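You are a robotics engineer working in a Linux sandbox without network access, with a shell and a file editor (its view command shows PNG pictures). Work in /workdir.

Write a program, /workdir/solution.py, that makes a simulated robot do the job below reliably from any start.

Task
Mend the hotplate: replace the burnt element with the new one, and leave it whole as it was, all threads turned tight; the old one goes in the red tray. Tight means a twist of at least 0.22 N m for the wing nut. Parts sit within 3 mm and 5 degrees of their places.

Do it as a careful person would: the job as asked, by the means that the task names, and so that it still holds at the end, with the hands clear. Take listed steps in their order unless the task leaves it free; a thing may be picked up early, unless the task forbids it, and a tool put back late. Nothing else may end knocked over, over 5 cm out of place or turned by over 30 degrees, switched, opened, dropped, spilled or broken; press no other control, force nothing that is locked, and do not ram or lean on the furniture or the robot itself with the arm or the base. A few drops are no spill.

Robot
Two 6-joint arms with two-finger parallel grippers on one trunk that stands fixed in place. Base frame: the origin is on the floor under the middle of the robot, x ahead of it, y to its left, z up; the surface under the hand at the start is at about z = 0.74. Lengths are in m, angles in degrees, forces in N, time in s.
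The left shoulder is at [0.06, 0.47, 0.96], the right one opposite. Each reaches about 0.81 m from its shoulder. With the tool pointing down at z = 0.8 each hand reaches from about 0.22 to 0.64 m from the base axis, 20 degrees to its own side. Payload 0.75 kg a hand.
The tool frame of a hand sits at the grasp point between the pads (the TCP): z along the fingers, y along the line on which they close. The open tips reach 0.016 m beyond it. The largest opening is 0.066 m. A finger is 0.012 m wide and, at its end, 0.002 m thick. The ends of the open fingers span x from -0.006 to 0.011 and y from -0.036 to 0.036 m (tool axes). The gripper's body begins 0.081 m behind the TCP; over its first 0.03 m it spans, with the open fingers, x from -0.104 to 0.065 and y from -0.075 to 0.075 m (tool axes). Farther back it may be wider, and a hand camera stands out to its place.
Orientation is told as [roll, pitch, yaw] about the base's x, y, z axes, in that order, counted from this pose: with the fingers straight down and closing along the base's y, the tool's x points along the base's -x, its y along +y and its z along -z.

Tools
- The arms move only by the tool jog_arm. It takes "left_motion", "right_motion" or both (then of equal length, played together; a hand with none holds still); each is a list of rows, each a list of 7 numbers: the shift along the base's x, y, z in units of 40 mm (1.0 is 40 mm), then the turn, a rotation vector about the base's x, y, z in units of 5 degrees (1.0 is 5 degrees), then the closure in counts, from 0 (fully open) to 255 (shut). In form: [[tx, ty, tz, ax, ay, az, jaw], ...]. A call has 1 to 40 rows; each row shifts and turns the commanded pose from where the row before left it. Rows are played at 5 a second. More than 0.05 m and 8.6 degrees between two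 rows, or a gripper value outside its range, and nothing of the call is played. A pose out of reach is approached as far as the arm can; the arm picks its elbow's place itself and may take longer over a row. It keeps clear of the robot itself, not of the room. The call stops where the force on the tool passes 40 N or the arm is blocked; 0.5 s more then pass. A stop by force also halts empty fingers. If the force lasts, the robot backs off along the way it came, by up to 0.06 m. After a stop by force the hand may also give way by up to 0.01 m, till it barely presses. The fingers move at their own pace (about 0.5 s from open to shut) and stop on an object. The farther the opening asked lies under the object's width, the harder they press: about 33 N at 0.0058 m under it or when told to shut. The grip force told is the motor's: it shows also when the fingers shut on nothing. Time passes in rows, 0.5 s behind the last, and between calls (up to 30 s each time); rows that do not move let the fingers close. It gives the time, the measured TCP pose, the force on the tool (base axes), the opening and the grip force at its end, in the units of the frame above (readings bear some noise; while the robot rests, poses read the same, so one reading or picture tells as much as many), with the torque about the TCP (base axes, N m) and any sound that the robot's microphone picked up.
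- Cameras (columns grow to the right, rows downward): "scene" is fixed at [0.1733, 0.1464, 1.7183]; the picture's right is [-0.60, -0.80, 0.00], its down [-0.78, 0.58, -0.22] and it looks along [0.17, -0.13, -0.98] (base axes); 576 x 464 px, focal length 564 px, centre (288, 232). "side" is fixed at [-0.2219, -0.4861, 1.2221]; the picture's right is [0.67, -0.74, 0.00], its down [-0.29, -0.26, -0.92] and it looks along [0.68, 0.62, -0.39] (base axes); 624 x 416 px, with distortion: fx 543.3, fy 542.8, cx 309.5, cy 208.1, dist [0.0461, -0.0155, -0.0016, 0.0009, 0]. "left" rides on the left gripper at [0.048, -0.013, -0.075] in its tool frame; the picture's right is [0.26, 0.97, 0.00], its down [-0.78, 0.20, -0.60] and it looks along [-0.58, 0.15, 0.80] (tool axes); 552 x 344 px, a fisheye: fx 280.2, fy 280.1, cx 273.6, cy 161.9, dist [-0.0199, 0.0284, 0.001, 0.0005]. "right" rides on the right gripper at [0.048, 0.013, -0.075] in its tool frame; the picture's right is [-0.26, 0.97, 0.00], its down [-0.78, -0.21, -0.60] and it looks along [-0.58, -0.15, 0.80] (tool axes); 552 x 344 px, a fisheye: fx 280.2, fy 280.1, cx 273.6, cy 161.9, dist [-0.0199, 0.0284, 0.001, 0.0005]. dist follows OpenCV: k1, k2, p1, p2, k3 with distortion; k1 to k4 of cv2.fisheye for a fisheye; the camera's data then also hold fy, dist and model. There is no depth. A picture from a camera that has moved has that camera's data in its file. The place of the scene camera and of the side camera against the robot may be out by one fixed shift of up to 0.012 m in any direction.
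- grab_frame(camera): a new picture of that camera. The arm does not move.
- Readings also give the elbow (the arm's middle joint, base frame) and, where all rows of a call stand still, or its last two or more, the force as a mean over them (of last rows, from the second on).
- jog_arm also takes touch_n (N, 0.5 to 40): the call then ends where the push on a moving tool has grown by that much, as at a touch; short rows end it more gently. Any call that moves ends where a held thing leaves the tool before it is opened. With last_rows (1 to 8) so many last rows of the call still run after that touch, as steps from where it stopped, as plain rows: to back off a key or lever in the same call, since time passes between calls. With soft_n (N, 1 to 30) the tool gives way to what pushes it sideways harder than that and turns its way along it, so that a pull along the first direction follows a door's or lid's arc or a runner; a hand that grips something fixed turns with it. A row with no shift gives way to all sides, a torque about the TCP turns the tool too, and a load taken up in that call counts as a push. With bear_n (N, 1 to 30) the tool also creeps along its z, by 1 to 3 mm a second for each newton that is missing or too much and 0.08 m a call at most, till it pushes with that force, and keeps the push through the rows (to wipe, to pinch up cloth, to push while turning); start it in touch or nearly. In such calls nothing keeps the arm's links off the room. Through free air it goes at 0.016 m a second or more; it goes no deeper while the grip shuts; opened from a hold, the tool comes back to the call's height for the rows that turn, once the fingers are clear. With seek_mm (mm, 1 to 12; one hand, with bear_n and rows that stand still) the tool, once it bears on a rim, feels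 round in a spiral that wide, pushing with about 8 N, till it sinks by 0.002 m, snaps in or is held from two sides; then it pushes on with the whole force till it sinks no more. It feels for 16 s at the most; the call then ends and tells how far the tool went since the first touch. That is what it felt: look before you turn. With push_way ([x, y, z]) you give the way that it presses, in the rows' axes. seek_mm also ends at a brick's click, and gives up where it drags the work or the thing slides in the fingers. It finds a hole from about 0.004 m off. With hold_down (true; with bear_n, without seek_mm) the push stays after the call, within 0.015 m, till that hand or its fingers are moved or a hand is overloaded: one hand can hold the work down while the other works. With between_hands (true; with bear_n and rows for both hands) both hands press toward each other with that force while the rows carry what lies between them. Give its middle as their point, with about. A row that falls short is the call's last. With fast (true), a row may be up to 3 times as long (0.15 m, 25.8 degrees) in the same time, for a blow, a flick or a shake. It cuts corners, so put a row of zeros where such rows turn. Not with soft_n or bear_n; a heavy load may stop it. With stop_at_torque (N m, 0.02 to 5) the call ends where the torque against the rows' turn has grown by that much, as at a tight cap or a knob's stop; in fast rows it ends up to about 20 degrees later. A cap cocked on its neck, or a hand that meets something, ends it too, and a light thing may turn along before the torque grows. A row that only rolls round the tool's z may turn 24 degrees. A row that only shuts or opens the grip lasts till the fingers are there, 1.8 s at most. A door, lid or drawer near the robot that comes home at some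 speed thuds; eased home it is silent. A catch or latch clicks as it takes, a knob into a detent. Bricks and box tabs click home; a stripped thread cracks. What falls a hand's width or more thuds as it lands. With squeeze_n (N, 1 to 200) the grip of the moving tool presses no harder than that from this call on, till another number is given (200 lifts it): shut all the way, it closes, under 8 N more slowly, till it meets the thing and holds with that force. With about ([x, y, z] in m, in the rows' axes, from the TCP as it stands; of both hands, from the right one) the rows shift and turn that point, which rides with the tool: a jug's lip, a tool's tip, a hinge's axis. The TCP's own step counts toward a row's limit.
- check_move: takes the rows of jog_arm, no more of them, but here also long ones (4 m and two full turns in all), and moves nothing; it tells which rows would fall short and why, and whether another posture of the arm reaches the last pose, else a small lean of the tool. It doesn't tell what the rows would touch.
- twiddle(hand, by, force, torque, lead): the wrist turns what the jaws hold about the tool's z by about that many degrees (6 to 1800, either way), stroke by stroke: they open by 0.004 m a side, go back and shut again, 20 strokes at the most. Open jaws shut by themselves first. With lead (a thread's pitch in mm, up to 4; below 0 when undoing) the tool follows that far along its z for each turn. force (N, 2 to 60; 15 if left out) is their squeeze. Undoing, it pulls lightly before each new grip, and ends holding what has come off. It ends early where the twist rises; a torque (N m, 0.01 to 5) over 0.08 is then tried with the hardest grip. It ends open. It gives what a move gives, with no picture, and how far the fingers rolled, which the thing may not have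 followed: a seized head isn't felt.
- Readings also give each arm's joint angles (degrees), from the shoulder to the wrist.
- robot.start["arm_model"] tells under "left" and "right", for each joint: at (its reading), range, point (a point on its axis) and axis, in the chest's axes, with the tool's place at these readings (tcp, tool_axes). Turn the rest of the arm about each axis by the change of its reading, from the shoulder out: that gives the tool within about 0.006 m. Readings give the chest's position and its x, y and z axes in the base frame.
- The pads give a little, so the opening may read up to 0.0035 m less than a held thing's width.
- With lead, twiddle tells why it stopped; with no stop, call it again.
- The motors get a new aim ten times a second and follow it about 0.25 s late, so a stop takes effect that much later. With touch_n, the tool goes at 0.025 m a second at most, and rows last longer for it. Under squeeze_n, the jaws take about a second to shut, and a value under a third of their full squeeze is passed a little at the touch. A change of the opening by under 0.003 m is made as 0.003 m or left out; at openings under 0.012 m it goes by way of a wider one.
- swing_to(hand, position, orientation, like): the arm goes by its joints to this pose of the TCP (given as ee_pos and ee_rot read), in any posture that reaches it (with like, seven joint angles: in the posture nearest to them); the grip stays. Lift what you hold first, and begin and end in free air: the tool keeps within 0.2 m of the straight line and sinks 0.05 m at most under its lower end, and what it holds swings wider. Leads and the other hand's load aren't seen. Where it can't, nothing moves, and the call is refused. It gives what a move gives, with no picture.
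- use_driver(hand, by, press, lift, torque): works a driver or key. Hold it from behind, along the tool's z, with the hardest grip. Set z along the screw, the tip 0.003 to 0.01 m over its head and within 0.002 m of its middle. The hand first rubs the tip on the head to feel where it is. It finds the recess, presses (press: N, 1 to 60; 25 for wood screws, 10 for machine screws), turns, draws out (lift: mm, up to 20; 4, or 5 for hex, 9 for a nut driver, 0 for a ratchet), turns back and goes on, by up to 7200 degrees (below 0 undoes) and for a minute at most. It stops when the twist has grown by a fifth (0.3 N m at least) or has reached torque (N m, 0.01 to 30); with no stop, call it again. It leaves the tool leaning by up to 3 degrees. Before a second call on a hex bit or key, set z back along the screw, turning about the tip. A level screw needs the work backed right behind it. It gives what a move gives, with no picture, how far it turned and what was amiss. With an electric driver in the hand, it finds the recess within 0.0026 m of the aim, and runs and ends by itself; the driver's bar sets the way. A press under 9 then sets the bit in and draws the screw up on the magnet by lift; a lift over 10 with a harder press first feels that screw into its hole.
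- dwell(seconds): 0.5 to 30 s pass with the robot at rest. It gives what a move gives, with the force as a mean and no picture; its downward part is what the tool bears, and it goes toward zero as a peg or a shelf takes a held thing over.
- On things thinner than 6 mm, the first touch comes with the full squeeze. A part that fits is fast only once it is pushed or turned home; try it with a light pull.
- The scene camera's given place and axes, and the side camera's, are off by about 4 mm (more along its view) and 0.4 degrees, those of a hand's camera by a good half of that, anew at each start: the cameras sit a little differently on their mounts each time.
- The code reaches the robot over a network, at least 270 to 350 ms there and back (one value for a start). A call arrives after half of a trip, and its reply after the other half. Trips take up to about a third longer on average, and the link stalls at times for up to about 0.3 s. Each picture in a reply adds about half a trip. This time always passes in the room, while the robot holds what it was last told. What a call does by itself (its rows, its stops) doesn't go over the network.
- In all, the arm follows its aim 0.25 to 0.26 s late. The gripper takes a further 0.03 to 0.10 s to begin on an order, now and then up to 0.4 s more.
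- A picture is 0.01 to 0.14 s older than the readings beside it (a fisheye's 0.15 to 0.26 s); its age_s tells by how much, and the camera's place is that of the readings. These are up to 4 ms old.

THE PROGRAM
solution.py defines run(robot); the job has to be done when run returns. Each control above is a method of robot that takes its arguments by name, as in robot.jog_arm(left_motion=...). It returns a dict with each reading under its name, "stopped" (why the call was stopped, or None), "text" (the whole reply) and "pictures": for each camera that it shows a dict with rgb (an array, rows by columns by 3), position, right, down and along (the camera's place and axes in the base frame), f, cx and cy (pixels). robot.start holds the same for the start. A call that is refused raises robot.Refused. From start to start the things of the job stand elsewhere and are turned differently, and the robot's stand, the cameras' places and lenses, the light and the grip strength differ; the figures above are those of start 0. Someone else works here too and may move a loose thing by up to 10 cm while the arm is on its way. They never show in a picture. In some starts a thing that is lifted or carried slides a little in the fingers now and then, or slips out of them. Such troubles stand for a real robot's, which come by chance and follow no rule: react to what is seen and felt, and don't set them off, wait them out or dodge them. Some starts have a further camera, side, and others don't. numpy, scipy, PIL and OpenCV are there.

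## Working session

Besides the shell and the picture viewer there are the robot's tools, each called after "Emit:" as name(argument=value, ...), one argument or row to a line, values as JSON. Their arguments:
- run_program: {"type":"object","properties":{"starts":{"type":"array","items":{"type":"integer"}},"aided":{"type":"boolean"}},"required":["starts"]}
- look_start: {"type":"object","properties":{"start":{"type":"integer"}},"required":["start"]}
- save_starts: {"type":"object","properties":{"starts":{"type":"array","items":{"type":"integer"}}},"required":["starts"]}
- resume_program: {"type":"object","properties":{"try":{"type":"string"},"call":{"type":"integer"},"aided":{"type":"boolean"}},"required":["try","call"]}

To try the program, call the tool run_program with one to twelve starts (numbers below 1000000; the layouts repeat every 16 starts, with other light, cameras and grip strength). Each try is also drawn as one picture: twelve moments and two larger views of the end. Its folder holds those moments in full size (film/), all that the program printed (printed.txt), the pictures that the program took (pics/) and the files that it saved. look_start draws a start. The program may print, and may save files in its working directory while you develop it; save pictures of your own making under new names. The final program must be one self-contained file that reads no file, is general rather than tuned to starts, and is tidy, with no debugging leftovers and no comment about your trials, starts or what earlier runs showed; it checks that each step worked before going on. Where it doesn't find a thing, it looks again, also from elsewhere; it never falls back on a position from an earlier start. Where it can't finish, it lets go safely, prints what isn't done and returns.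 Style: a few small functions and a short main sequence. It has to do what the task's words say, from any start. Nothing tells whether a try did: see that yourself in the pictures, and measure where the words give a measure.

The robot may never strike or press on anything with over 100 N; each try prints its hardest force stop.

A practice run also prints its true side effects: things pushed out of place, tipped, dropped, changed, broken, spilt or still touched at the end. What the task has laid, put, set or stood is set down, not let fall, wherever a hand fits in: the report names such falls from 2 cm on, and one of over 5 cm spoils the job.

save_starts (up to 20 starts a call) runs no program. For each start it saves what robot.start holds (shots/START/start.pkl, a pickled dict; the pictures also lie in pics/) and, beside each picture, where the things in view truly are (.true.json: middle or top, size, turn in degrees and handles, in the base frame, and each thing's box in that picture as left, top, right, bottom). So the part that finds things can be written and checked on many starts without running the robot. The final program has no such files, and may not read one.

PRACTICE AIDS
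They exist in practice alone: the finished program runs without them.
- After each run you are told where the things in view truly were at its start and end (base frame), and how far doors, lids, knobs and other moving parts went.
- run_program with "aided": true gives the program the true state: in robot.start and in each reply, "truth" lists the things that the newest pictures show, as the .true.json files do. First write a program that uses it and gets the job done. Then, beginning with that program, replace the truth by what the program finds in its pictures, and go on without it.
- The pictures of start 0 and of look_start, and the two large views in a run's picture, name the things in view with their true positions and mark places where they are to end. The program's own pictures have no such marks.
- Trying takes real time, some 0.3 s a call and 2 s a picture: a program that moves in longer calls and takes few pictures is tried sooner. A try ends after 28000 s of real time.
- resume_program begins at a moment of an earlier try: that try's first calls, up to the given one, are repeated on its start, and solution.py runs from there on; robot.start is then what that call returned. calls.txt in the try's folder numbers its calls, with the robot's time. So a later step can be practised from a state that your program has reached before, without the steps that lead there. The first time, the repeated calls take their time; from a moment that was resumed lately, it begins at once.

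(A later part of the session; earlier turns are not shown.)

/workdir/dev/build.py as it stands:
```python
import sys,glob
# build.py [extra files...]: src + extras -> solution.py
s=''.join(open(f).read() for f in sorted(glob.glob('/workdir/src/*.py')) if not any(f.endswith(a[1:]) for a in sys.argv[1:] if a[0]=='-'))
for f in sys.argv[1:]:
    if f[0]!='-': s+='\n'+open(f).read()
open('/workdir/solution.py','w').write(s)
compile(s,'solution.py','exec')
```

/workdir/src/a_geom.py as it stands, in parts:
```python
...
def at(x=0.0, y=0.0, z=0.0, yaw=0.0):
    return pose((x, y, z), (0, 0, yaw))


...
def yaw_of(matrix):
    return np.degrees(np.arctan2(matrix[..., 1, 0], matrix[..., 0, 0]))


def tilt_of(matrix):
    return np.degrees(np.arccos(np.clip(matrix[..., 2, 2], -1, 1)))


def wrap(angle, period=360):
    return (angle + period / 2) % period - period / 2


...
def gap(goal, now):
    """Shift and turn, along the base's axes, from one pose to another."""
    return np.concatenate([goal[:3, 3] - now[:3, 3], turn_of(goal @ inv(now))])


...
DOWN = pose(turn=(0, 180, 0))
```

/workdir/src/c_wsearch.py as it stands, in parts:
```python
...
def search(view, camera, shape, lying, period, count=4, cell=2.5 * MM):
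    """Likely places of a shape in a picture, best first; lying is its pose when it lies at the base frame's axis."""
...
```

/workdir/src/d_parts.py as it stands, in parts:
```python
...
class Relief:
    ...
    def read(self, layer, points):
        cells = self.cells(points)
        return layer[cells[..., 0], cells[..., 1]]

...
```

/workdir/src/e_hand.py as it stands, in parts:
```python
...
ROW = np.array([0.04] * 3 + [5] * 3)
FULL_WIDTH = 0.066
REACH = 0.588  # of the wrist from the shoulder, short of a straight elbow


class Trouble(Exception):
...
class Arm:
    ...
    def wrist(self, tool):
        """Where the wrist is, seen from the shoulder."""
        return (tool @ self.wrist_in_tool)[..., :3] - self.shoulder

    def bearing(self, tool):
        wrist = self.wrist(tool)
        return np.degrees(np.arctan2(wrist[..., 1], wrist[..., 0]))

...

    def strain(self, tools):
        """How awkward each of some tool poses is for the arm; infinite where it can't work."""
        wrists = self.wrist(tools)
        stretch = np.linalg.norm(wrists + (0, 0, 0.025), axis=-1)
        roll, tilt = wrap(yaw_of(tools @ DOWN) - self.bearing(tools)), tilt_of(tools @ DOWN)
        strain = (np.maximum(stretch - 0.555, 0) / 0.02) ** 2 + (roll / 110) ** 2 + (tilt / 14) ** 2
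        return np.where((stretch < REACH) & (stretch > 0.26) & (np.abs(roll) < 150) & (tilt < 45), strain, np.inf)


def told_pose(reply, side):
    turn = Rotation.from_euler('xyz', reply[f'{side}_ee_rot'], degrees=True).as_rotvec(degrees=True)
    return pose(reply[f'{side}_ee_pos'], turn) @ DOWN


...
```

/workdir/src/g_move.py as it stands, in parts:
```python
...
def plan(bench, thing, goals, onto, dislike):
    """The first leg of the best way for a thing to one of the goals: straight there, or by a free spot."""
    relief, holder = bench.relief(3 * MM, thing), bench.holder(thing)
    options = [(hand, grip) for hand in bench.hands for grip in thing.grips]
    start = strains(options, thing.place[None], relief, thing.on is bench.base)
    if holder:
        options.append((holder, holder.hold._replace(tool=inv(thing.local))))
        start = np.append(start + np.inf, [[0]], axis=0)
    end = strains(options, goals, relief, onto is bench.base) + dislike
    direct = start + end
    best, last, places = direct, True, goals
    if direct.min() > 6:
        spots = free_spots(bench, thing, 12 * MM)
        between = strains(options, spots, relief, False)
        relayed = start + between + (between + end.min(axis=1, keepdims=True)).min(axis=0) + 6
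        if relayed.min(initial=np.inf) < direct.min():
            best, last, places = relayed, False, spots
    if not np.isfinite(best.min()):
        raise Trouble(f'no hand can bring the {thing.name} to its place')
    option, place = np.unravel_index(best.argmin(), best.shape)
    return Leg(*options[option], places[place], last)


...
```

View /workdir/runs/012_start0/film.png

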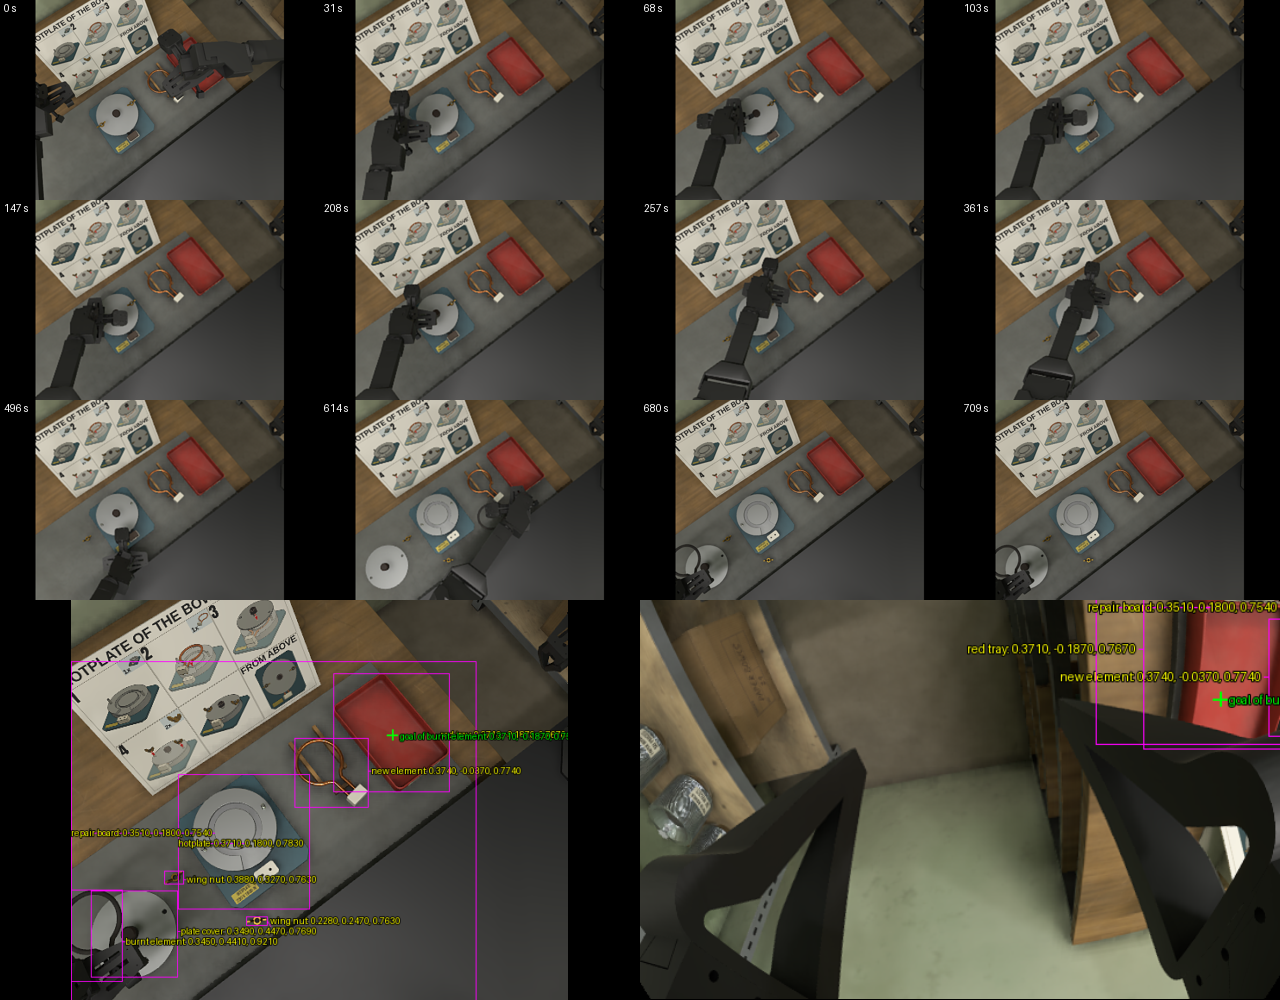

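```bash
cd /workdir && sed -n 231,330p runs/012_start0/printed.txt | sed 's/ TRUE.*//; s/ M [-0-9. ]* w / w /' | cut -c1-170 | head -62
```

```text
  plan burnt element left w37 bother 0.0 from (-102.1 -0.2 49.9 | lean 0.2 0.2 yaw 0.3) to (-181.9 -239.0 32.4 | lean 2.4 4.2 yaw 59.2) last False 0.3s
[573.5 #318] left go miss -0.1 -0.2 0.1 0.1 0.4 0.3 (-101.8 0.2 89.7 | lean -0.2 0.3 yaw 0.1) F 0.6 0.0 4.7 w 55.0 q6 52.2 
     #319 loc left hotplate 0.91/308/n1 d 0.2 0.1 -0.2 0.1 -0.0 -0.0
     #319 find burnt element True 0.80/114/n1 d 0.1 -0.2 -0.5 0.2 -0.2 -0.3 at (0.2 0.1 -1.0 | lean 0.1 -0.1 yaw 0.0) on hotplate
[576.3 #320] left go miss 0.0 -1.2 2.2 -0.2 0.3 0.2 (-102.2 1.2 52.9 | lean -0.2 -0.2 yaw -0.2) F 0.8 -1.9 3.3 w 55.0 q6 52.2 
     #321 loc left hotplate 0.91/290/n1 d 0.1 -0.3 -0.0 0.1 -0.0 0.1
     #321 find burnt element True 0.70/108/n1 d -0.2 -0.1 -0.2 0.3 0.2 -0.0 at (0.0 0.1 -1.2 | lean 0.3 -0.4 yaw 0.0) on hotplate
[586.8 #328] settled 7 miss -0.2 0.6 0.6 0.1 0.6 0.5 (-102.0 -0.9 48.7 | lean -0.3 -0.2 yaw -0.5) F 5.8 -4.7 -4.8 w 55.0 q6 52.0 
[588.8 #329] gripped (-102.2 -0.8 48.7 | lean -0.3 -0.2 yaw -0.5) F 6.0 -6.7 -1.0 w 37.4 q6 52.0 
[601.8 #338] forced 9 left -2.4 (-102.5 0.0 64.1 | lean -0.3 -0.5 yaw -0.4) F 0.4 -0.6 -7.6 w 37.4 q6 52.4 
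[603.6 #339] left go miss 1.1 -0.9 3.1 0.0 0.2 -0.1 (-103.5 0.9 76.0 | lean -0.5 -0.5 yaw -0.3) F 1.0 -1.6 -8.5 w 37.4 q6 52.7 
     #340 loc left hotplate 0.91/304/n1 d -0.1 0.1 -0.2 0.0 -0.0 -0.0
     #340 held burnt element True 0.86/632/n1 off 0.0 0.0 -0.4 0.1 0.4 -0.5 at (-1.2 2.0 26.6 | lean -0.0 -0.4 yaw 0.3)
[607.5 #341] left go miss 0.7 -0.7 0.0 -0.0 0.1 -0.0 (-182.6 -238.4 99.5 | lean 2.2 3.7 yaw 58.7) F -6.4 15.9 -1.8 w 37.4 q6 131.5 
[609.5 #342] left go miss -2.3 0.9 -4.8 0.6 0.5 -0.3 (-179.6 -240.0 60.8 | lean 1.8 4.4 yaw 58.9) F 2.3 -3.7 5.3 w 37.4 q6 131.2 
     #343 loc left tray 0.48/81/n2 d 0.0 0.0 0.0 -0.0 0.0 -0.0
     #343 held burnt element True 0.81/632/n1 off 0.0 0.1 -0.3 0.0 0.4 -0.5 at (-129.7 -156.8 2.0 | lean 2.0 4.9 yaw 59.5)
[611.3 #344] STOP (-178.7 -239.6 58.2 | lean 1.8 4.4 yaw 59.0) F 2.8 1.3 4.3 w 37.4 q6 131.2 
   TEXT ["left hand out of reach, approached as far as the arm can: row 2 (row 2: the arm would meet the robot's body; short by 0.005 m and 0.0 degrees)", "left joints al
Trouble: the left hand was held up: it fell short.
[614.1 #345] left go miss 3.1 1.0 3.3 -0.4 0.1 0.3 (-181.9 -240.5 85.0 | lean 1.8 4.0 yaw 58.8) F 1.3 -1.8 -7.5 w 37.4 q6 131.7 
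[615.5 #346] left go miss 3.0 0.4 2.1 -0.0 -0.1 0.1 (-184.9 -240.9 97.4 | lean 1.8 3.9 yaw 58.7) F -0.8 1.2 -6.4 w 37.4 q6 132.0 
[621.3 #348] left go miss -1.1 -0.5 1.7 0.1 0.1 -0.0 (-116.8 262.7 188.2 | lean -0.1 0.1 yaw -0.5) F 8.8 -1.5 -1.9 w 37.4 q6 6.5 
     #349 find hotplate True 0.61/608/n10 d 0.9 -0.5 0.1 0.0 -0.0 -0.0 at (391.3 189.8 752.1 | lean -0.0 -0.0 yaw 0.5) on None
     #349 find tray True 0.65/554/n10 d 0.5 -0.3 0.0 -0.0 -0.0 0.0 at (-25.0 -367.2 0.2 | lean -0.1 0.1 yaw -0.5) on None
     #349 find board True 0.88/256/n1 d 0.3 -0.3 0.1 0.0 -0.0 0.0 at (1.3 -3.6 -0.0 | lean -0.0 0.1 yaw -0.7) on None
     #349 find new element True 0.95/794/n1 d 0.6 -0.2 0.4 0.1 -0.2 0.1 at (12.3 -215.2 -13.3 | lean -0.4 -0.3 yaw 9.4) on None
     #349 find cover True 0.95/284/n1 d 4.9 2.5 3.5 1.0 -0.4 -0.6 at (-40.0 269.9 -36.6 | lean -0.3 -0.8 yaw -1.6) on None
     #349 find left wing nut True 0.96/142/n1 d 3.0 1.1 0.8 1.4 2.4 -0.1 at (-1.5 147.7 0.6 | lean 3.1 -1.0 yaw -0.1) on None
     #349 find right wing nut True 0.76/148/n1 d 4.3 0.5 0.5 -3.1 -10.1 -1.2 at (-161.3 68.6 0.5 | lean -9.1 3.6 yaw 148.4) on None
  plan burnt element left w37 bother 0.0 from (-117.7 263.3 188.0 | lean -0.1 0.1 yaw -0.5) to (-178.0 -249.1 32.0 | lean 1.2 4.2 yaw 73.8) last False 0.2s
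[630.2 #350] left go miss 0.3 -2.1 1.7 0.0 -0.1 -0.1 (-178.2 -247.0 96.9 | lean 1.3 4.2 yaw 73.9) F -4.4 16.6 -2.1 w 37.4 q6 147.0 
[632.2 #351] left go miss -0.3 -1.0 0.2 -0.1 -0.0 -0.0 (-177.6 -248.1 55.9 | lean 1.2 4.1 yaw 73.8) F 1.2 -3.4 3.0 w 37.4 q6 146.7 
     #352 loc left tray 0.55/40/n2 d 0.0 0.0 0.0 0.0 0.0 0.0
     #352 held burnt element True 0.68/633/n12 off -0.4 0.1 0.3 0.1 5.6 -0.2 at (-152.0 -159.3 -11.5 | lean 2.7 9.6 yaw 74.0)
[635.9 #353] left go miss -6.6 -2.0 -4.0 0.5 0.3 -0.4 (-171.7 -248.3 43.6 | lean -0.5 -0.2 yaw 74.5) F -2.6 17.0 2.8 w 37.4 q6 149.0 
     #354 loc left tray 0.91/22/n2 d 0.0 0.0 0.0 0.0 -0.0 -0.0
     #354 held burnt element True 0.76/634/n1 off -0.4 -0.0 0.3 -0.0 5.6 -0.3 at (-145.4 -154.3 -16.1 | lean 1.1 5.3 yaw 74.7)
[638.9 #356] STOP (-171.6 -248.5 43.4 | lean -0.5 -0.2 yaw 74.4) F -1.8 14.4 2.5 w 37.4 q6 149.0 
   TEXT ["left hand out of reach, approached as far as the arm can: row 1 (row 1: the arm would meet the robot's body; short by 0.003 m and 0.0 degrees)", "left joints al
Trouble: the left hand does not get to its place.
[641.8 #357] left go miss 7.3 4.4 3.1 -0.5 -0.1 0.3 (-178.9 -252.8 70.3 | lean -0.4 -0.7 yaw 74.1) F 0.6 -1.7 -7.3 w 37.4 q6 149.6 
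[643.6 #358] left go miss 7.4 5.8 0.2 -0.0 -0.0 0.5 (-186.4 -258.5 107.6 | lean -0.4 -0.7 yaw 73.6) F 0.1 2.1 -6.8 w 37.4 q6 149.9 
[649.6 #360] left go miss 0.0 0.4 1.4 -0.1 -0.3 -0.0 (-118.8 262.4 188.3 | lean 0.3 -0.0 yaw -0.5) F 7.7 -1.2 -3.0 w 37.4 q6 6.9 
     #361 find hotplate True 0.61/608/n10 d -0.0 -0.0 0.1 0.0 -0.0 -0.0 at (391.2 189.8 752.2 | lean -0.0 -0.1 yaw 0.5) on None
     #361 find tray True 0.66/566/n10 d 0.0 -0.0 -0.0 0.0 0.0 -0.0 at (-24.8 -367.2 0.3 | lean -0.0 0.1 yaw -0.5) on None
     #361 find board True 0.88/259/n1 d -0.5 -0.1 0.1 0.0 -0.0 0.1 at (0.8 -3.7 -0.0 | lean -0.0 0.1 yaw -0.6) on None
     #361 find new element True 0.96/796/n1 d -0.0 0.1 0.2 0.1 -0.0 -0.0 at (12.4 -215.1 -13.0 | lean -0.4 -0.3 yaw 9.4) on None
     #361 find cover True 0.88/283/n1 d -0.3 -0.7 1.8 -0.2 -0.0 -0.0 at (-40.4 269.1 -35.1 | lean -0.3 -0.5 yaw -1.6) on None
     #361 find left wing nut True 0.96/142/n1 d -0.2 0.1 0.6 0.3 0.3 0.1 at (-1.7 147.8 1.0 | lean 3.4 -1.3 yaw 0.1) on None
     #361 find right wing nut True 0.79/141/n1 d 0.5 -0.7 0.6 -1.4 -2.3 0.5 at (-160.9 67.9 1.0 | lean -11.4 4.9 yaw 148.9) on None
  plan burnt element left w37 bother 0.0 from (-118.8 262.5 188.1 | lean 0.3 0.0 yaw -0.5) to (-178.4 -250.7 32.6 | lean -0.3 -0.8 yaw 74.1) last False 0.3s
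[659.5 #362] left go miss -1.1 -1.3 0.6 -0.1 0.1 -0.1 (-177.3 -249.3 107.6 | lean -0.4 -0.9 yaw 74.2) F -5.8 17.5 -2.6 w 37.4 q6 149.4 
[661.7 #363] left go miss -0.8 -0.4 -1.7 0.4 0.1 -0.2 (-177.6 -250.2 58.3 | lean -0.4 -0.4 yaw 74.3) F -1.2 1.8 3.3 w 37.4 q6 149.4 
     #364 loc left tray 0.93/30/n2 d 0.0 0.0 0.0 -0.0 -0.0 -0.0
     #364 held burnt element True 0.75/632/n1 off -0.6 0.0 0.4 0.1 5.7 -0.2 at (-150.8 -155.9 -1.4 | lean 1.0 5.2 yaw 74.5)
[664.1 #365] left go miss -5.3 -0.6 -7.7 0.5 0.3 -0.5 (-173.1 -250.3 47.5 | lean -0.4 -0.3 yaw 74.7) F 1.4 6.1 5.3 w 37.4 q6 149.5 
     #366 loc left tray 0.96/26/n2 d 0.0 0.0 0.0 0.0 0.0 -0.0
     #366 held burnt element True 0.76/632/n1 off -0.6 0.0 0.5 -0.0 5.7 -0.2 at (-147.4 -156.2 -12.4 | lean 1.1 5.4 yaw 74.9)
[668.5 #369] STOP (-172.9 -250.1 46.5 | lean -0.4 -0.3 yaw 74.7) F 0.9 5.9 5.2 w 37.4 q6 149.5 
   TEXT ["left hand out of reach, approached as far as the arm can: row 1 (row 1: the arm would meet the robot's body; short by 0.003 m and 0.0 degrees)", "left joints al
Trouble: the left hand does not get to its place.
```

```bash
cd /workdir && cat > dev/x9.py <<'EOF'

import re
def run(robot):
    first = True
    for side, ys in (('left', (0.3, 0.2, 0.12, 0.06, 0.0, -0.06, -0.10)), ('right', (-0.12, 0.0))):
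        now = told_pose(robot.start, side)
        for z in (0.77, 0.80, 0.85, 0.92):
            for yaw in (0, 70, -70, -140, 140):
                out = []
                for y in ys:
                    goal = at(0.30, y, z, yaw) @ DOWN
                    rows = [[*(gap(goal, now) / ROW).tolist(), 100]] + [[-0.005 / 0.04, 0, 0, 0, 0, 0, 100]] * 39
                    r = robot.check_move(**{f'{side}_motion': rows})
                    if first: print(r['text']); first = False
                    m = re.search(r'row (\d+): ([^;]*)', r['text'])
                    out.append(f"{0.30 - 0.005 * (int(m.group(1)) - 1):.3f}{'B' if 'body' in m.group(2) else '?'}" if m else 'ok')
                print(side, z, yaw, out)
EOF
python3 dev/build.py dev/log.py dev/x9.py
```

```text
(no output)
```

Emit:
run_program(
  starts=[0],
  aided=true,
)

```text
start 0: the program ran to its end; ended at 52 s after 180 calls; force stops 0; side effects: none; picture: runs/013_start0/film.png
truly, at the start (base frame, m): new element middle [0.373, -0.037, 0.774], turned -80.0 degrees; plate cover middle [0.39, 0.18, 0.808], turned -90.0 degrees; wing nut middle [0.39, 0.248, 0.806], turned -90.0 degrees; wing nut middle [0.39, 0.112, 0.806], turned -90.0 degrees; burnt element middle [0.359, 0.18, 0.788], turned -90.0 degrees; hot tray top [0.37, -0.187, 0.756], turned -90.0 degrees; hotplate middle [0.37, 0.18, 0.783], turned -90.0 degrees; repair board middle [0.35, 0.18, 0.754], turned -90.0 degrees; red tray middle [0.37, -0.187, 0.767], turned -90.0 degrees; hotplate leaflet middle [0.648, 0.064, 0.873], turned -91.0 degrees
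truly, at the end (base frame, m): new element middle [0.373, -0.037, 0.774], turned -80.0 degrees; plate cover middle [0.39, 0.18, 0.808], turned -90.0 degrees; wing nut middle [0.39, 0.248, 0.806], turned -90.0 degrees; wing nut middle [0.39, 0.112, 0.806], turned -90.0 degrees; burnt element middle [0.359, 0.18, 0.788], turned -90.0 degrees; hot tray top [0.37, -0.187, 0.756], turned -90.0 degrees; hotplate middle [0.37, 0.18, 0.783], turned -90.0 degrees; repair board middle [0.35, 0.18, 0.754], turned -90.0 degrees; red tray middle [0.37, -0.187, 0.767], turned -90.0 degrees; hotplate leaflet middle [0.648, 0.064, 0.873], turned -91.0 degrees
left hand would fall short: row 21, 22, 23, 24, 25, 26, 27, 28, 29, 30, 31, 32, 33, 34, 35, 36, 37, 38, 39, 40 (row 21: the arm would meet the robot's body; short by 0.007 m and 0.0 degrees; no clear posture reaches the last pose from here)
left 0.77 0 ['0.200B', '0.200B', '0.200B', '0.200B', '0.200B', '0.200B', '0.300?']
left 0.77 70 ['0.240B', '0.240B', '0.240B', '0.240B', '0.240B', '0.240B', '0.300?']
left 0.77 -70 ['0.240B', '0.240B', '0.240B', '0.240B', '0.240B', '0.240B', '0.300?']
left 0.77 -140 ['0.230B', '0.230B', '0.230B', '0.230B', '0.230B', '0.230B', '0.300?']
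left 0.77 140 ['0.275?', '0.300?', '0.300?', '0.300?', '0.300?', '0.300?', '0.300?']
left 0.8 0 ['0.190B', '0.190B', '0.190B', '0.190B', '0.190B', '0.300?', '0.300?']
left 0.8 70 ['0.230B', '0.230B', '0.230B', '0.230B', '0.230B', '0.300?', '0.300?']
left 0.8 -70 ['0.230B', '0.230B', '0.230B', '0.230B', '0.230B', '0.300?', '0.300?']
left 0.8 -140 ['0.220B', '0.220B', '0.220B', '0.220B', '0.220B', '0.300?', '0.300?']
left 0.8 140 ['0.280?', '0.300?', '0.300?', '0.300?', '0.300?', '0.300?', '0.300?']
left 0.85 0 ['ok', 'ok', 'ok', 'ok', '0.300?', '0.300?', '0.300?']
left 0.85 70 ['ok', 'ok', 'ok', 'ok', '0.300?', '0.300?', '0.300?']
left 0.85 -70 ['ok', 'ok', 'ok', 'ok', '0.300?', '0.300?', '0.300?']
left 0.85 -140 ['ok', 'ok', 'ok', 'ok', '0.300?', '0.300?', '0.300?']
left 0.85 140 ['0.285?', '0.300?', '0.300?', '0.300?', '0.300?', '0.300?', '0.300?']
left 0.92 0 ['ok', 'ok', 'ok', 'ok', '0.300?', '0.300?', '0.300?']
left 0.92 70 ['ok', 'ok', 'ok', 'ok', '0.300?', '0.300?', '0.300?']
left 0.92 -70 ['ok', 'ok', 'ok', 'ok', '0.300?', '0.300?', '0.300?']
left 0.92 -140 ['ok', 'ok', 'ok', 'ok', '0.300?', '0.300?', '0.300?']
left 0.92 140 ['0.290?', '0.300?', '0.300?', '0.300?', '0.300?', '0.300?', '0.300?']
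right 0.77 0 ['0.200B', '0.200B']
right 0.77 70 ['0.240B', '0.240B']
right 0.77 -70 ['0.240B', '0.240B']
right 0.77 -140 ['0.300?', '0.300?']
right 0.77 140 ['0.230B', '0.230B']
right 0.8 0 ['0.190B', '0.190B']
right 0.8 70 ['0.225B', '0.225B']
right 0.8 -70 ['0.230B', '0.230B']
right 0.8 -140 ['0.300?', '0.300?']
right 0.8 140 ['0.220B', '0.220B']
right 0.85 0 ['ok', 'ok']
right 0.85 70 ['ok', 'ok']
right 0.85 -70 ['ok', 'ok']
right 0.85 -140 ['0.300?', '0.300?']
right 0.85 140 ['ok', 'ok']
right 0.92 0 ['ok', 'ok']
right 0.92 70 ['ok', 'ok']
right 0.92 -70 ['ok', 'ok']
right 0.92 -140 ['0.300?', '0.300?']
right 0.92 140 ['ok', 'ok']
```

```bash
cd /workdir && sed -n 293,400p runs/012_start0/printed.txt | sed 's/ TRUE.*//; s/ M [-0-9. ]* w / w /' | grep -v "go miss\|wing nut\|find tray\|find hotplate" | cut -c1-170 | head -40; sed -n 1,12p dev/lib.py
```

```text
     #374 find board True 0.88/259/n1 d 0.3 0.0 0.1 0.0 -0.0 -0.0 at (1.0 -3.7 -0.0 | lean -0.0 0.1 yaw -0.7) on None
     #374 find new element True 0.96/794/n1 d -0.1 0.0 0.2 -0.0 0.1 -0.0 at (12.3 -215.0 -12.8 | lean -0.3 -0.3 yaw 9.4) on None
     #374 find cover True 0.79/293/n1 d -0.5 -0.4 1.5 0.0 0.2 0.1 at (-40.9 268.7 -33.8 | lean -0.1 -0.5 yaw -1.5) on None
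  plan burnt element left w37 bother 0.0 from (-117.4 262.3 187.8 | lean -0.1 0.1 yaw -0.5) to (-178.4 -250.8 32.8 | lean -0.3 -0.9 yaw 74.1) last False 0.3s
     #377 loc left tray 0.97/32/n2 d 0.0 0.0 0.0 -0.0 -0.0 0.0
     #377 held burnt element True 0.75/632/n1 off -0.7 0.1 0.5 0.1 5.8 -0.2 at (-150.7 -156.7 -0.9 | lean 1.1 5.0 yaw 74.3)
[693.1 #378] STOP (-173.6 -250.0 49.1 | lean -0.5 -0.6 yaw 74.6) F 0.5 7.7 5.8 w 37.4 q6 149.6 
   TEXT ["left hand out of reach, approached as far as the arm can: row 3 (row 3: the arm would meet the robot's body; short by 0.005 m and 0.0 degrees)", "left joints al
Trouble: the left hand was held up: it fell short.
     #383 find board True 0.90/256/n1 d 0.1 -0.0 0.1 0.0 -0.0 -0.0 at (1.2 -3.7 -0.0 | lean -0.0 0.1 yaw -0.7) on None
     #383 find new element True 0.95/794/n1 d 0.0 -0.0 -0.0 -0.0 -0.0 0.0 at (12.3 -215.0 -12.9 | lean -0.3 -0.2 yaw 9.4) on None
     #383 find cover True 0.84/289/n1 d -0.4 -0.3 1.0 0.0 0.3 -0.0 at (-41.3 268.5 -33.0 | lean 0.2 -0.5 yaw -1.5) on None
Trouble: no hand can bring the burnt element to its place.
     #384 find board True 0.88/258/n1 d -0.2 0.0 0.1 0.0 -0.0 0.0 at (1.0 -3.7 -0.0 | lean -0.0 0.1 yaw -0.7) on None
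     #384 find new element True 0.95/795/n1 d 0.0 0.0 0.0 0.0 -0.0 0.0 at (12.3 -215.0 -12.8 | lean -0.3 -0.2 yaw 9.4) on None
     #384 find cover True 0.82/289/n1 d -0.1 -0.2 0.5 -0.1 -0.0 0.0 at (-41.5 268.2 -32.7 | lean 0.2 -0.4 yaw -1.5) on None
Trouble: no hand can bring the burnt element to its place.
== set_aside burnt element  real 725s cpu 44s
Traceback (most recent call last):
  File "solution.py", line 1380, in run
    finish(b); print('LEFT UNDONE', [(s.__name__, t.name) for s, t in steps], f'real {_time.time() - _T0:.0f}s cpu {_time.process_time():.0f}s')
    ~~~~~~^^^
  File "solution.py", line 1260, in finish
    attempt(bench, set_aside, hand.load, 2)
    ~~~~~~~^^^^^^^^^^^^^^^^^^^^^^^^^^^^^^^^
  File "solution.py", line 1366, in _att
    print(f'== {step.__name__} {thing.name}  real {_time.time() - _T0:.0f}s cpu {_time.process_time():.0f}s'); return _f(bench, step, thing, *a)
                                                                                                                      ~~^^^^^^^^^^^^^^^^^^^^^^^^
  File "solution.py", line 1249, in attempt
    step(bench, thing)
    ~~~~^^^^^^^^^^^^^^
  File "solution.py", line 1121, in set_aside
    move(bench, thing, spots, dislike=12 * way + 60 * np.maximum(0, 0.24 - np.abs(middles[:, 1])))
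    ~~~~^^^^^^^^^^^^^^^^^^^^^^^^^^^^^^^^^^^^^^^^^^^^^^^^^^^^^^^^^^^^^^^^^^^^^^^^^^^^^^^^^^^^^^^^^^
  File "solution.py", line 1103, in move
    leg = next_leg()
import glob, pickle, json, os, sys
def load(pattern='[a-c]_*.py', g=None):
    g = g if g is not None else {}
    for f in sorted(glob.glob('/workdir/src/'+pattern)):
        exec(compile(open(f).read(), f, 'exec'), g)
    return g
def picture(path):
    import cv2, numpy as np
    p=json.load(open(path[:-4]+'.json')); p['rgb']=cv2.imread(path)[...,::-1].copy()
    return p
def draw(g, view, shapes, others=(), sc=2, img=None, col=(0,255,0)):
    import cv2, numpy as np
```

```bash
cd /workdir
python3 - <<'EOF'
import re
p='src/e_hand.py'; s=open(p).read()
old=s[s.index("    def strain(self, tools):"):s.index("def told_pose")]
new='''    def strain(self, tools):
        """How awkward each of some tool poses on the bench is for the arm; infinite where it can't work."""
        stretch = np.linalg.norm(self.wrist(tools) + (0, 0, 0.025), axis=-1)
        roll, tilt = wrap(yaw_of(tools @ DOWN) - self.bearing(tools)), tilt_of(tools @ DOWN)
        room = tools[:, 0, 3] - BODY_FRONT - 0.052 * np.abs(tools[:, 0, 1]) + (tools[:, 2, 3] - 0.77) / 3
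        strain = (np.maximum(stretch - 0.555, 0) / 0.02) ** 2 + (roll / 110) ** 2 + (tilt / 14) ** 2
        strain += (np.maximum(0.03 - room, 0) / 0.01) ** 2
        works = (stretch < REACH) & (stretch > 0.26) & (np.abs(roll) < 150) & (tilt < 45) & (room > 0)
        return np.where(works, strain, np.inf)


'''
s=s.replace(old,new).replace("short of a straight elbow\n","short of a straight elbow\nBODY_FRONT = 0.205  # the least x at which the robot lets a tool come down to the bench\n")
open(p,'w').write(s)
p='src/g_move.py'; s=open(p).read()
s=s.replace("if direct.min() > 6:","if direct.min(initial=np.inf) > 6:")
s=s.replace("(between + end.min(axis=1, keepdims=True)).min(axis=0) + 6","(between + end.min(axis=1, keepdims=True, initial=np.inf)).min(axis=0) + 6")
s=s.replace("< direct.min():","< direct.min(initial=np.inf):").replace("np.isfinite(best.min())","np.isfinite(best).any()")
open(p,'w').write(s)
EOF
python3 /tmp/t6.py > /tmp/o.txt 2>&1; grep -v "wing\|right win\|cover" /tmp/o.txt | cut -c1-150
```

```text
layout 0 new (13.5 -211.6 -14.3 | lean 0.0 0.0 yaw 10.0) tilt 0 0
   burnt ele left w37 b0.0 (-102.5 0.0 50.0 | lean -0.0 -0.0 yaw 0.0) -> (-48.9 -150.0 32.1 | lean -4.8 0.0 yaw 180.0) 0.3s
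   burnt ele right w37 b0.0 (-48.9 -150.0 32.1 | lean -4.8 0.0 yaw 180.0) -> (-90.1 -367.0 36.1 | lean 4.8 -0.0 yaw 0.0) 0.0s
   new eleme left w37 b0.0 (-87.4 -229.4 35.7 | lean -0.0 -0.0 yaw 10.0) -> (-102.5 0.0 50.0 | lean -0.0 -0.0 yaw 0.0) 0.0s
layout 1 new (30.0 -220.0 -14.3 | lean 0.0 0.0 yaw 0.0) tilt 0 0
   burnt ele left w37 b0.0 (-102.5 0.0 50.0 | lean -0.0 -0.0 yaw 0.0) -> (-99.4 -142.4 32.1 | lean -2.4 -4.1 yaw -120.0) 0.3s
   burnt ele right w37 b3.2 (-99.1 -141.9 32.1 | lean -0.4 -0.7 yaw 60.0) -> (50.7 -367.0 36.1 | lean -0.8 -0.0 yaw -0.0) 0.0s
   new eleme right w37 b0.0 (-72.5 -220.0 35.7 | lean -0.0 -0.0 yaw 0.0) -> (-52.3 -143.8 32.1 | lean -4.6 -1.2 yaw -165.0) 0.3s
   new eleme left w37 b0.0 (-52.3 -143.8 32.1 | lean -4.6 -1.2 yaw -165.0) -> (-102.5 0.0 50.0 | lean -0.0 -0.0 yaw 0.0) 0.0s
layout 2 new (-5.2 -204.5 -14.3 | lean 0.0 0.0 yaw 16.0) tilt 0 0
   burnt ele left w21 b4.0 (-102.5 0.0 56.0 | lean -0.0 0.0 yaw -90.0) -> (-150.0 -250.6 38.1 | lean -0.0 4.8 yaw 0.0) 0.3s
   burnt ele right w21 b4.0 (-150.0 -250.6 38.1 | lean -0.0 4.8 yaw 0.0) -> (49.6 -367.0 42.1 | lean -4.8 -0.0 yaw 90.0) 0.0s
   new eleme left w37 b0.0 (-103.7 -232.7 35.7 | lean -0.0 -0.0 yaw 16.0) -> (-102.5 0.0 50.0 | lean -0.0 -0.0 yaw 0.0) 0.0s
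layout 3 new (30.0 -220.0 -14.3 | lean 0.0 0.0 yaw 0.0) tilt 0 0
   burnt ele left w37 b0.0 (-102.5 0.0 50.0 | lean -0.0 -0.0 yaw 0.0) -> (-99.4 -142.4 32.1 | lean -2.4 -4.1 yaw -120.0) 0.3s
   burnt ele right w37 b3.2 (-99.1 -141.9 32.1 | lean -0.4 -0.7 yaw 60.0) -> (50.7 -367.0 36.1 | lean -0.8 -0.0 yaw -0.0) 0.0s
   new eleme left w37 b0.0 (-72.5 -220.0 35.7 | lean -0.0 -0.0 yaw 0.0) -> (-102.5 0.0 50.0 | lean -0.0 -0.0 yaw 0.0) 0.0s
layout 4 new (30.0 -220.0 -14.3 | lean 0.0 0.0 yaw 0.0) tilt 0 0
   burnt ele left w37 b0.0 (-102.5 0.0 50.0 | lean -0.0 -0.0 yaw 0.0) -> (-99.4 -142.4 32.1 | lean -2.4 -4.1 yaw -120.0) 0.3s
   burnt ele right w37 b3.2 (-99.1 -141.9 32.1 | lean -0.4 -0.7 yaw 60.0) -> (50.7 -367.0 36.1 | lean -0.8 -0.0 yaw -0.0) 0.0s
   new eleme right w37 b0.0 (-72.5 -220.0 35.7 | lean -0.0 -0.0 yaw 0.0) -> (-52.3 -143.8 32.1 | lean -4.6 -1.2 yaw -165.0) 0.3s
   new eleme left w37 b0.0 (-52.3 -143.8 32.1 | lean -4.6 -1.2 yaw -165.0) -> (-102.5 0.0 50.0 | lean -0.0 -0.0 yaw 0.0) 0.0s
layout 5 new (-103.6 -163.3 -26.2 | lean 0.6 4.7 yaw 83.0) tilt 5 5
   burnt ele right w21 b10.8 (-102.5 -3.9 55.1 | lean -0.0 -25.1 yaw 90.0) -> (-89.7 -370.9 41.2 | lean 4.3 -25.1 yaw 87.7) 0.3s
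   new eleme right w37 b0.2 (-115.6 -261.2 32.1 | lean 0.1 0.8 yaw 83.0) -> (-156.3 -131.7 32.1 | lean 0.2 -0.7 yaw -75.0) 0.3s
   new eleme left w37 b0.0 (-156.2 -132.3 32.1 | lean 1.2 -4.6 yaw -75.0) -> (-102.5 0.0 50.0 | lean -0.0 -0.0 yaw 0.0) 0.0s
layout 6 new (4.2 -195.7 -17.6 | lean -5.1 12.9 yaw -165.8) tilt 14 16
   burnt ele left w37 b0.0 (-102.5 0.0 50.0 | lean -0.0 -0.0 yaw 0.0) -> (-156.2 -132.3 32.1 | lean 1.2 -4.6 yaw -75.0) 0.3s
   burnt ele right w37 b0.2 (-156.3 -131.7 32.1 | lean 0.2 -0.7 yaw -75.0) -> (-90.7 -367.0 36.1 | lean 0.8 -0.0 yaw 0.0) 0.0s
   new eleme left w21 b10.8 (97.6 -154.4 38.2 | lean -10.4 35.3 yaw -77.3) -> (-127.8 -131.7 37.2 | lean -25.4 2.4 yaw -17.3) 0.3s
   new eleme left w37 b0.0 (-123.8 -132.3 32.1 | lean -1.2 -4.6 yaw -105.0) -> (-102.5 0.0 50.0 | lean -0.0 -0.0 yaw 0.0) 0.0s
layout 7 new (28.3 -184.1 -16.7 | lean -1.5 12.0 yaw 11.9) tilt 12 15
   burnt ele left w37 b0.0 (-102.5 0.0 50.0 | lean -0.0 -0.0 yaw 0.0) -> (-99.4 -142.4 32.1 | lean -2.4 -4.1 yaw -120.0) 0.3s
   burnt ele right w37 b3.2 (-99.1 -141.9 32.1 | lean -0.4 -0.7 yaw 60.0) -> (50.7 -367.0 36.1 | lean -0.8 -0.0 yaw -0.0) 0.0s
   new eleme left w37 b0.0 (-73.3 -194.8 34.0 | lean -1.5 12.0 yaw 11.9) -> (-102.5 0.0 50.0 | lean -0.0 -0.0 yaw 0.0) 0.0s
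layout 8 new (36.5 -175.9 -17.2 | lean 0.7 14.3 yaw 3.8) tilt 14 15
   burnt ele left w37 b0.0 (-102.5 0.0 50.0 | lean -0.0 -0.0 yaw 0.0) -> (-180.6 -142.4 32.1 | lean 2.4 -4.1 yaw -60.0) 0.3s
   burnt ele right w37 b0.0 (-180.6 -142.4 32.1 | lean 2.4 -4.1 yaw -60.0) -> (-90.1 -367.0 36.1 | lean 4.8 -0.0 yaw 0.0) 0.0s
   new eleme left w37 b0.0 (-65.1 -170.2 34.2 | lean 0.7 14.3 yaw 3.8) -> (-102.5 0.0 50.0 | lean -0.0 -0.0 yaw 0.0) 0.0s
layout 9 new (30.0 -220.0 -14.3 | lean 0.0 0.0 yaw 0.0) tilt 0 0
   burnt ele left w37 b0.0 (-102.5 0.0 50.0 | lean -0.0 -0.0 yaw 0.0) -> (-150.0 -108.9 32.1 | lean -0.0 -4.8 yaw -90.0) 0.3s
   burnt ele right w37 b3.2 (-150.0 -108.3 32.1 | lean 0.0 -0.8 yaw 90.0) -> (50.7 -367.0 36.1 | lean -0.8 -0.0 yaw -0.0) 0.0s
   new eleme right w37 b0.0 (-72.5 -220.0 35.7 | lean -0.0 -0.0 yaw 0.0) -> (-156.2 -112.3 32.1 | lean 1.2 -4.6 yaw -75.0) 0.3s
   new eleme left w37 b0.2 (-156.3 -111.7 32.1 | lean 0.2 -0.7 yaw -75.0) -> (-103.1 0.0 50.0 | lean -4.0 -0.0 yaw 0.0) 0.0s
layout 10 new (-56.3 -173.3 -18.6 | lean -0.7 12.9 yaw 12.8) tilt 13 13
   burnt ele left w37 b0.0 (-102.5 0.0 50.0 | lean -0.0 -0.0 yaw 0.0) -> (-176.2 52.3 32.1 | lean 1.2 4.6 yaw 75.0) 0.3s
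   burnt ele right w37 b3.6 (-176.9 49.5 31.9 | lean -3.6 -13.6 yaw 75.0) -> (-93.1 -367.0 35.9 | lean -14.1 -0.0 yaw 0.0) 0.2s
   new eleme left w37 b0.0 (-156.9 -184.6 34.1 | lean -0.7 12.9 yaw 12.8) -> (-102.5 0.0 50.0 | lean -0.0 -0.0 yaw 0.0) 0.0s
layout 11 new (30.0 -220.0 -14.3 | lean 0.0 0.0 yaw 0.0) tilt 0 0
   burnt ele right w37 b0.0 (-102.5 0.0 50.0 | lean -0.0 -0.0 yaw 0.0) -> (-90.1 -367.0 36.1 | lean 4.8 -0.0 yaw 0.0) 0.0s
   new eleme right w37 b0.0 (-72.5 -220.0 35.7 | lean -0.0 -0.0 yaw 0.0) -> (-102.5 0.0 50.0 | lean -0.0 -0.0 yaw 0.0) 0.0s
layout 12 new (5.3 -224.7 -12.3 | lean -0.1 3.1 yaw -95.0) tilt 3 3
   burnt ele left w37 b0.0 (-102.5 0.0 50.0 | lean -0.0 -0.0 yaw 0.0) -> (-180.6 -142.4 32.1 | lean 2.4 -4.1 yaw -60.0) 0.3s
   burnt ele right w37 b0.0 (-180.6 -142.4 32.1 | lean 2.4 -4.1 yaw -60.0) -> (-90.1 -367.0 36.1 | lean 4.8 -0.0 yaw 0.0) 0.0s
   new eleme left w37 b0.6 (14.3 -118.8 32.0 | lean 0.6 11.0 yaw -95.1) -> (-103.8 0.0 49.9 | lean -8.0 -0.0 yaw 0.0) 0.0s
layout 13 new (30.0 -220.0 -14.3 | lean 0.0 0.0 yaw 0.0) tilt 0 0
   burnt ele right w37 b1.7 (-104.5 0.0 49.8 | lean -12.9 -0.0 yaw 0.0) -> (-92.1 -367.0 36.0 | lean -8.2 -0.0 yaw 0.0) 0.3s
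   new eleme right w37 b1.7 (-74.5 -220.0 35.4 | lean -12.9 -0.0 yaw 0.0) -> (-104.5 0.0 49.8 | lean -12.9 -0.0 yaw 0.0) 0.3s
layout 14 new (30.0 -220.0 -14.3 | lean 0.0 0.0 yaw 0.0) tilt 0 0
   burnt ele left w37 b0.0 (-102.5 0.0 50.0 | lean -0.0 -0.0 yaw 0.0) -> (-150.0 -128.9 32.1 | lean -0.0 -4.8 yaw -90.0) 0.4s
   burnt ele right w37 b3.6 (-150.0 -130.1 31.9 | lean -0.0 -12.7 yaw 90.0) -> (48.9 -367.0 35.9 | lean -12.7 0.0 yaw -0.0) 0.0s
   new eleme left w37 b0.0 (-72.5 -220.0 35.7 | lean -0.0 -0.0 yaw 0.0) -> (-102.5 0.0 50.0 | lean -0.0 -0.0 yaw 0.0) 0.0s
layout 15 new (-66.3 -229.7 -15.5 | lean -1.2 0.8 yaw -4.0) tilt 1 2
   burnt ele right w21 b10.8 (-102.5 -3.9 55.1 | lean -0.0 -25.1 yaw 90.0) -> (-89.7 -370.9 41.2 | lean 4.3 -25.1 yaw 87.7) 0.3s
   new eleme left w37 b0.6 (-170.9 -221.7 32.0 | lean -9.2 1.4 yaw -3.9) -> (-103.8 0.0 49.9 | lean -8.0 -0.0 yaw 0.0) 0.0s
```

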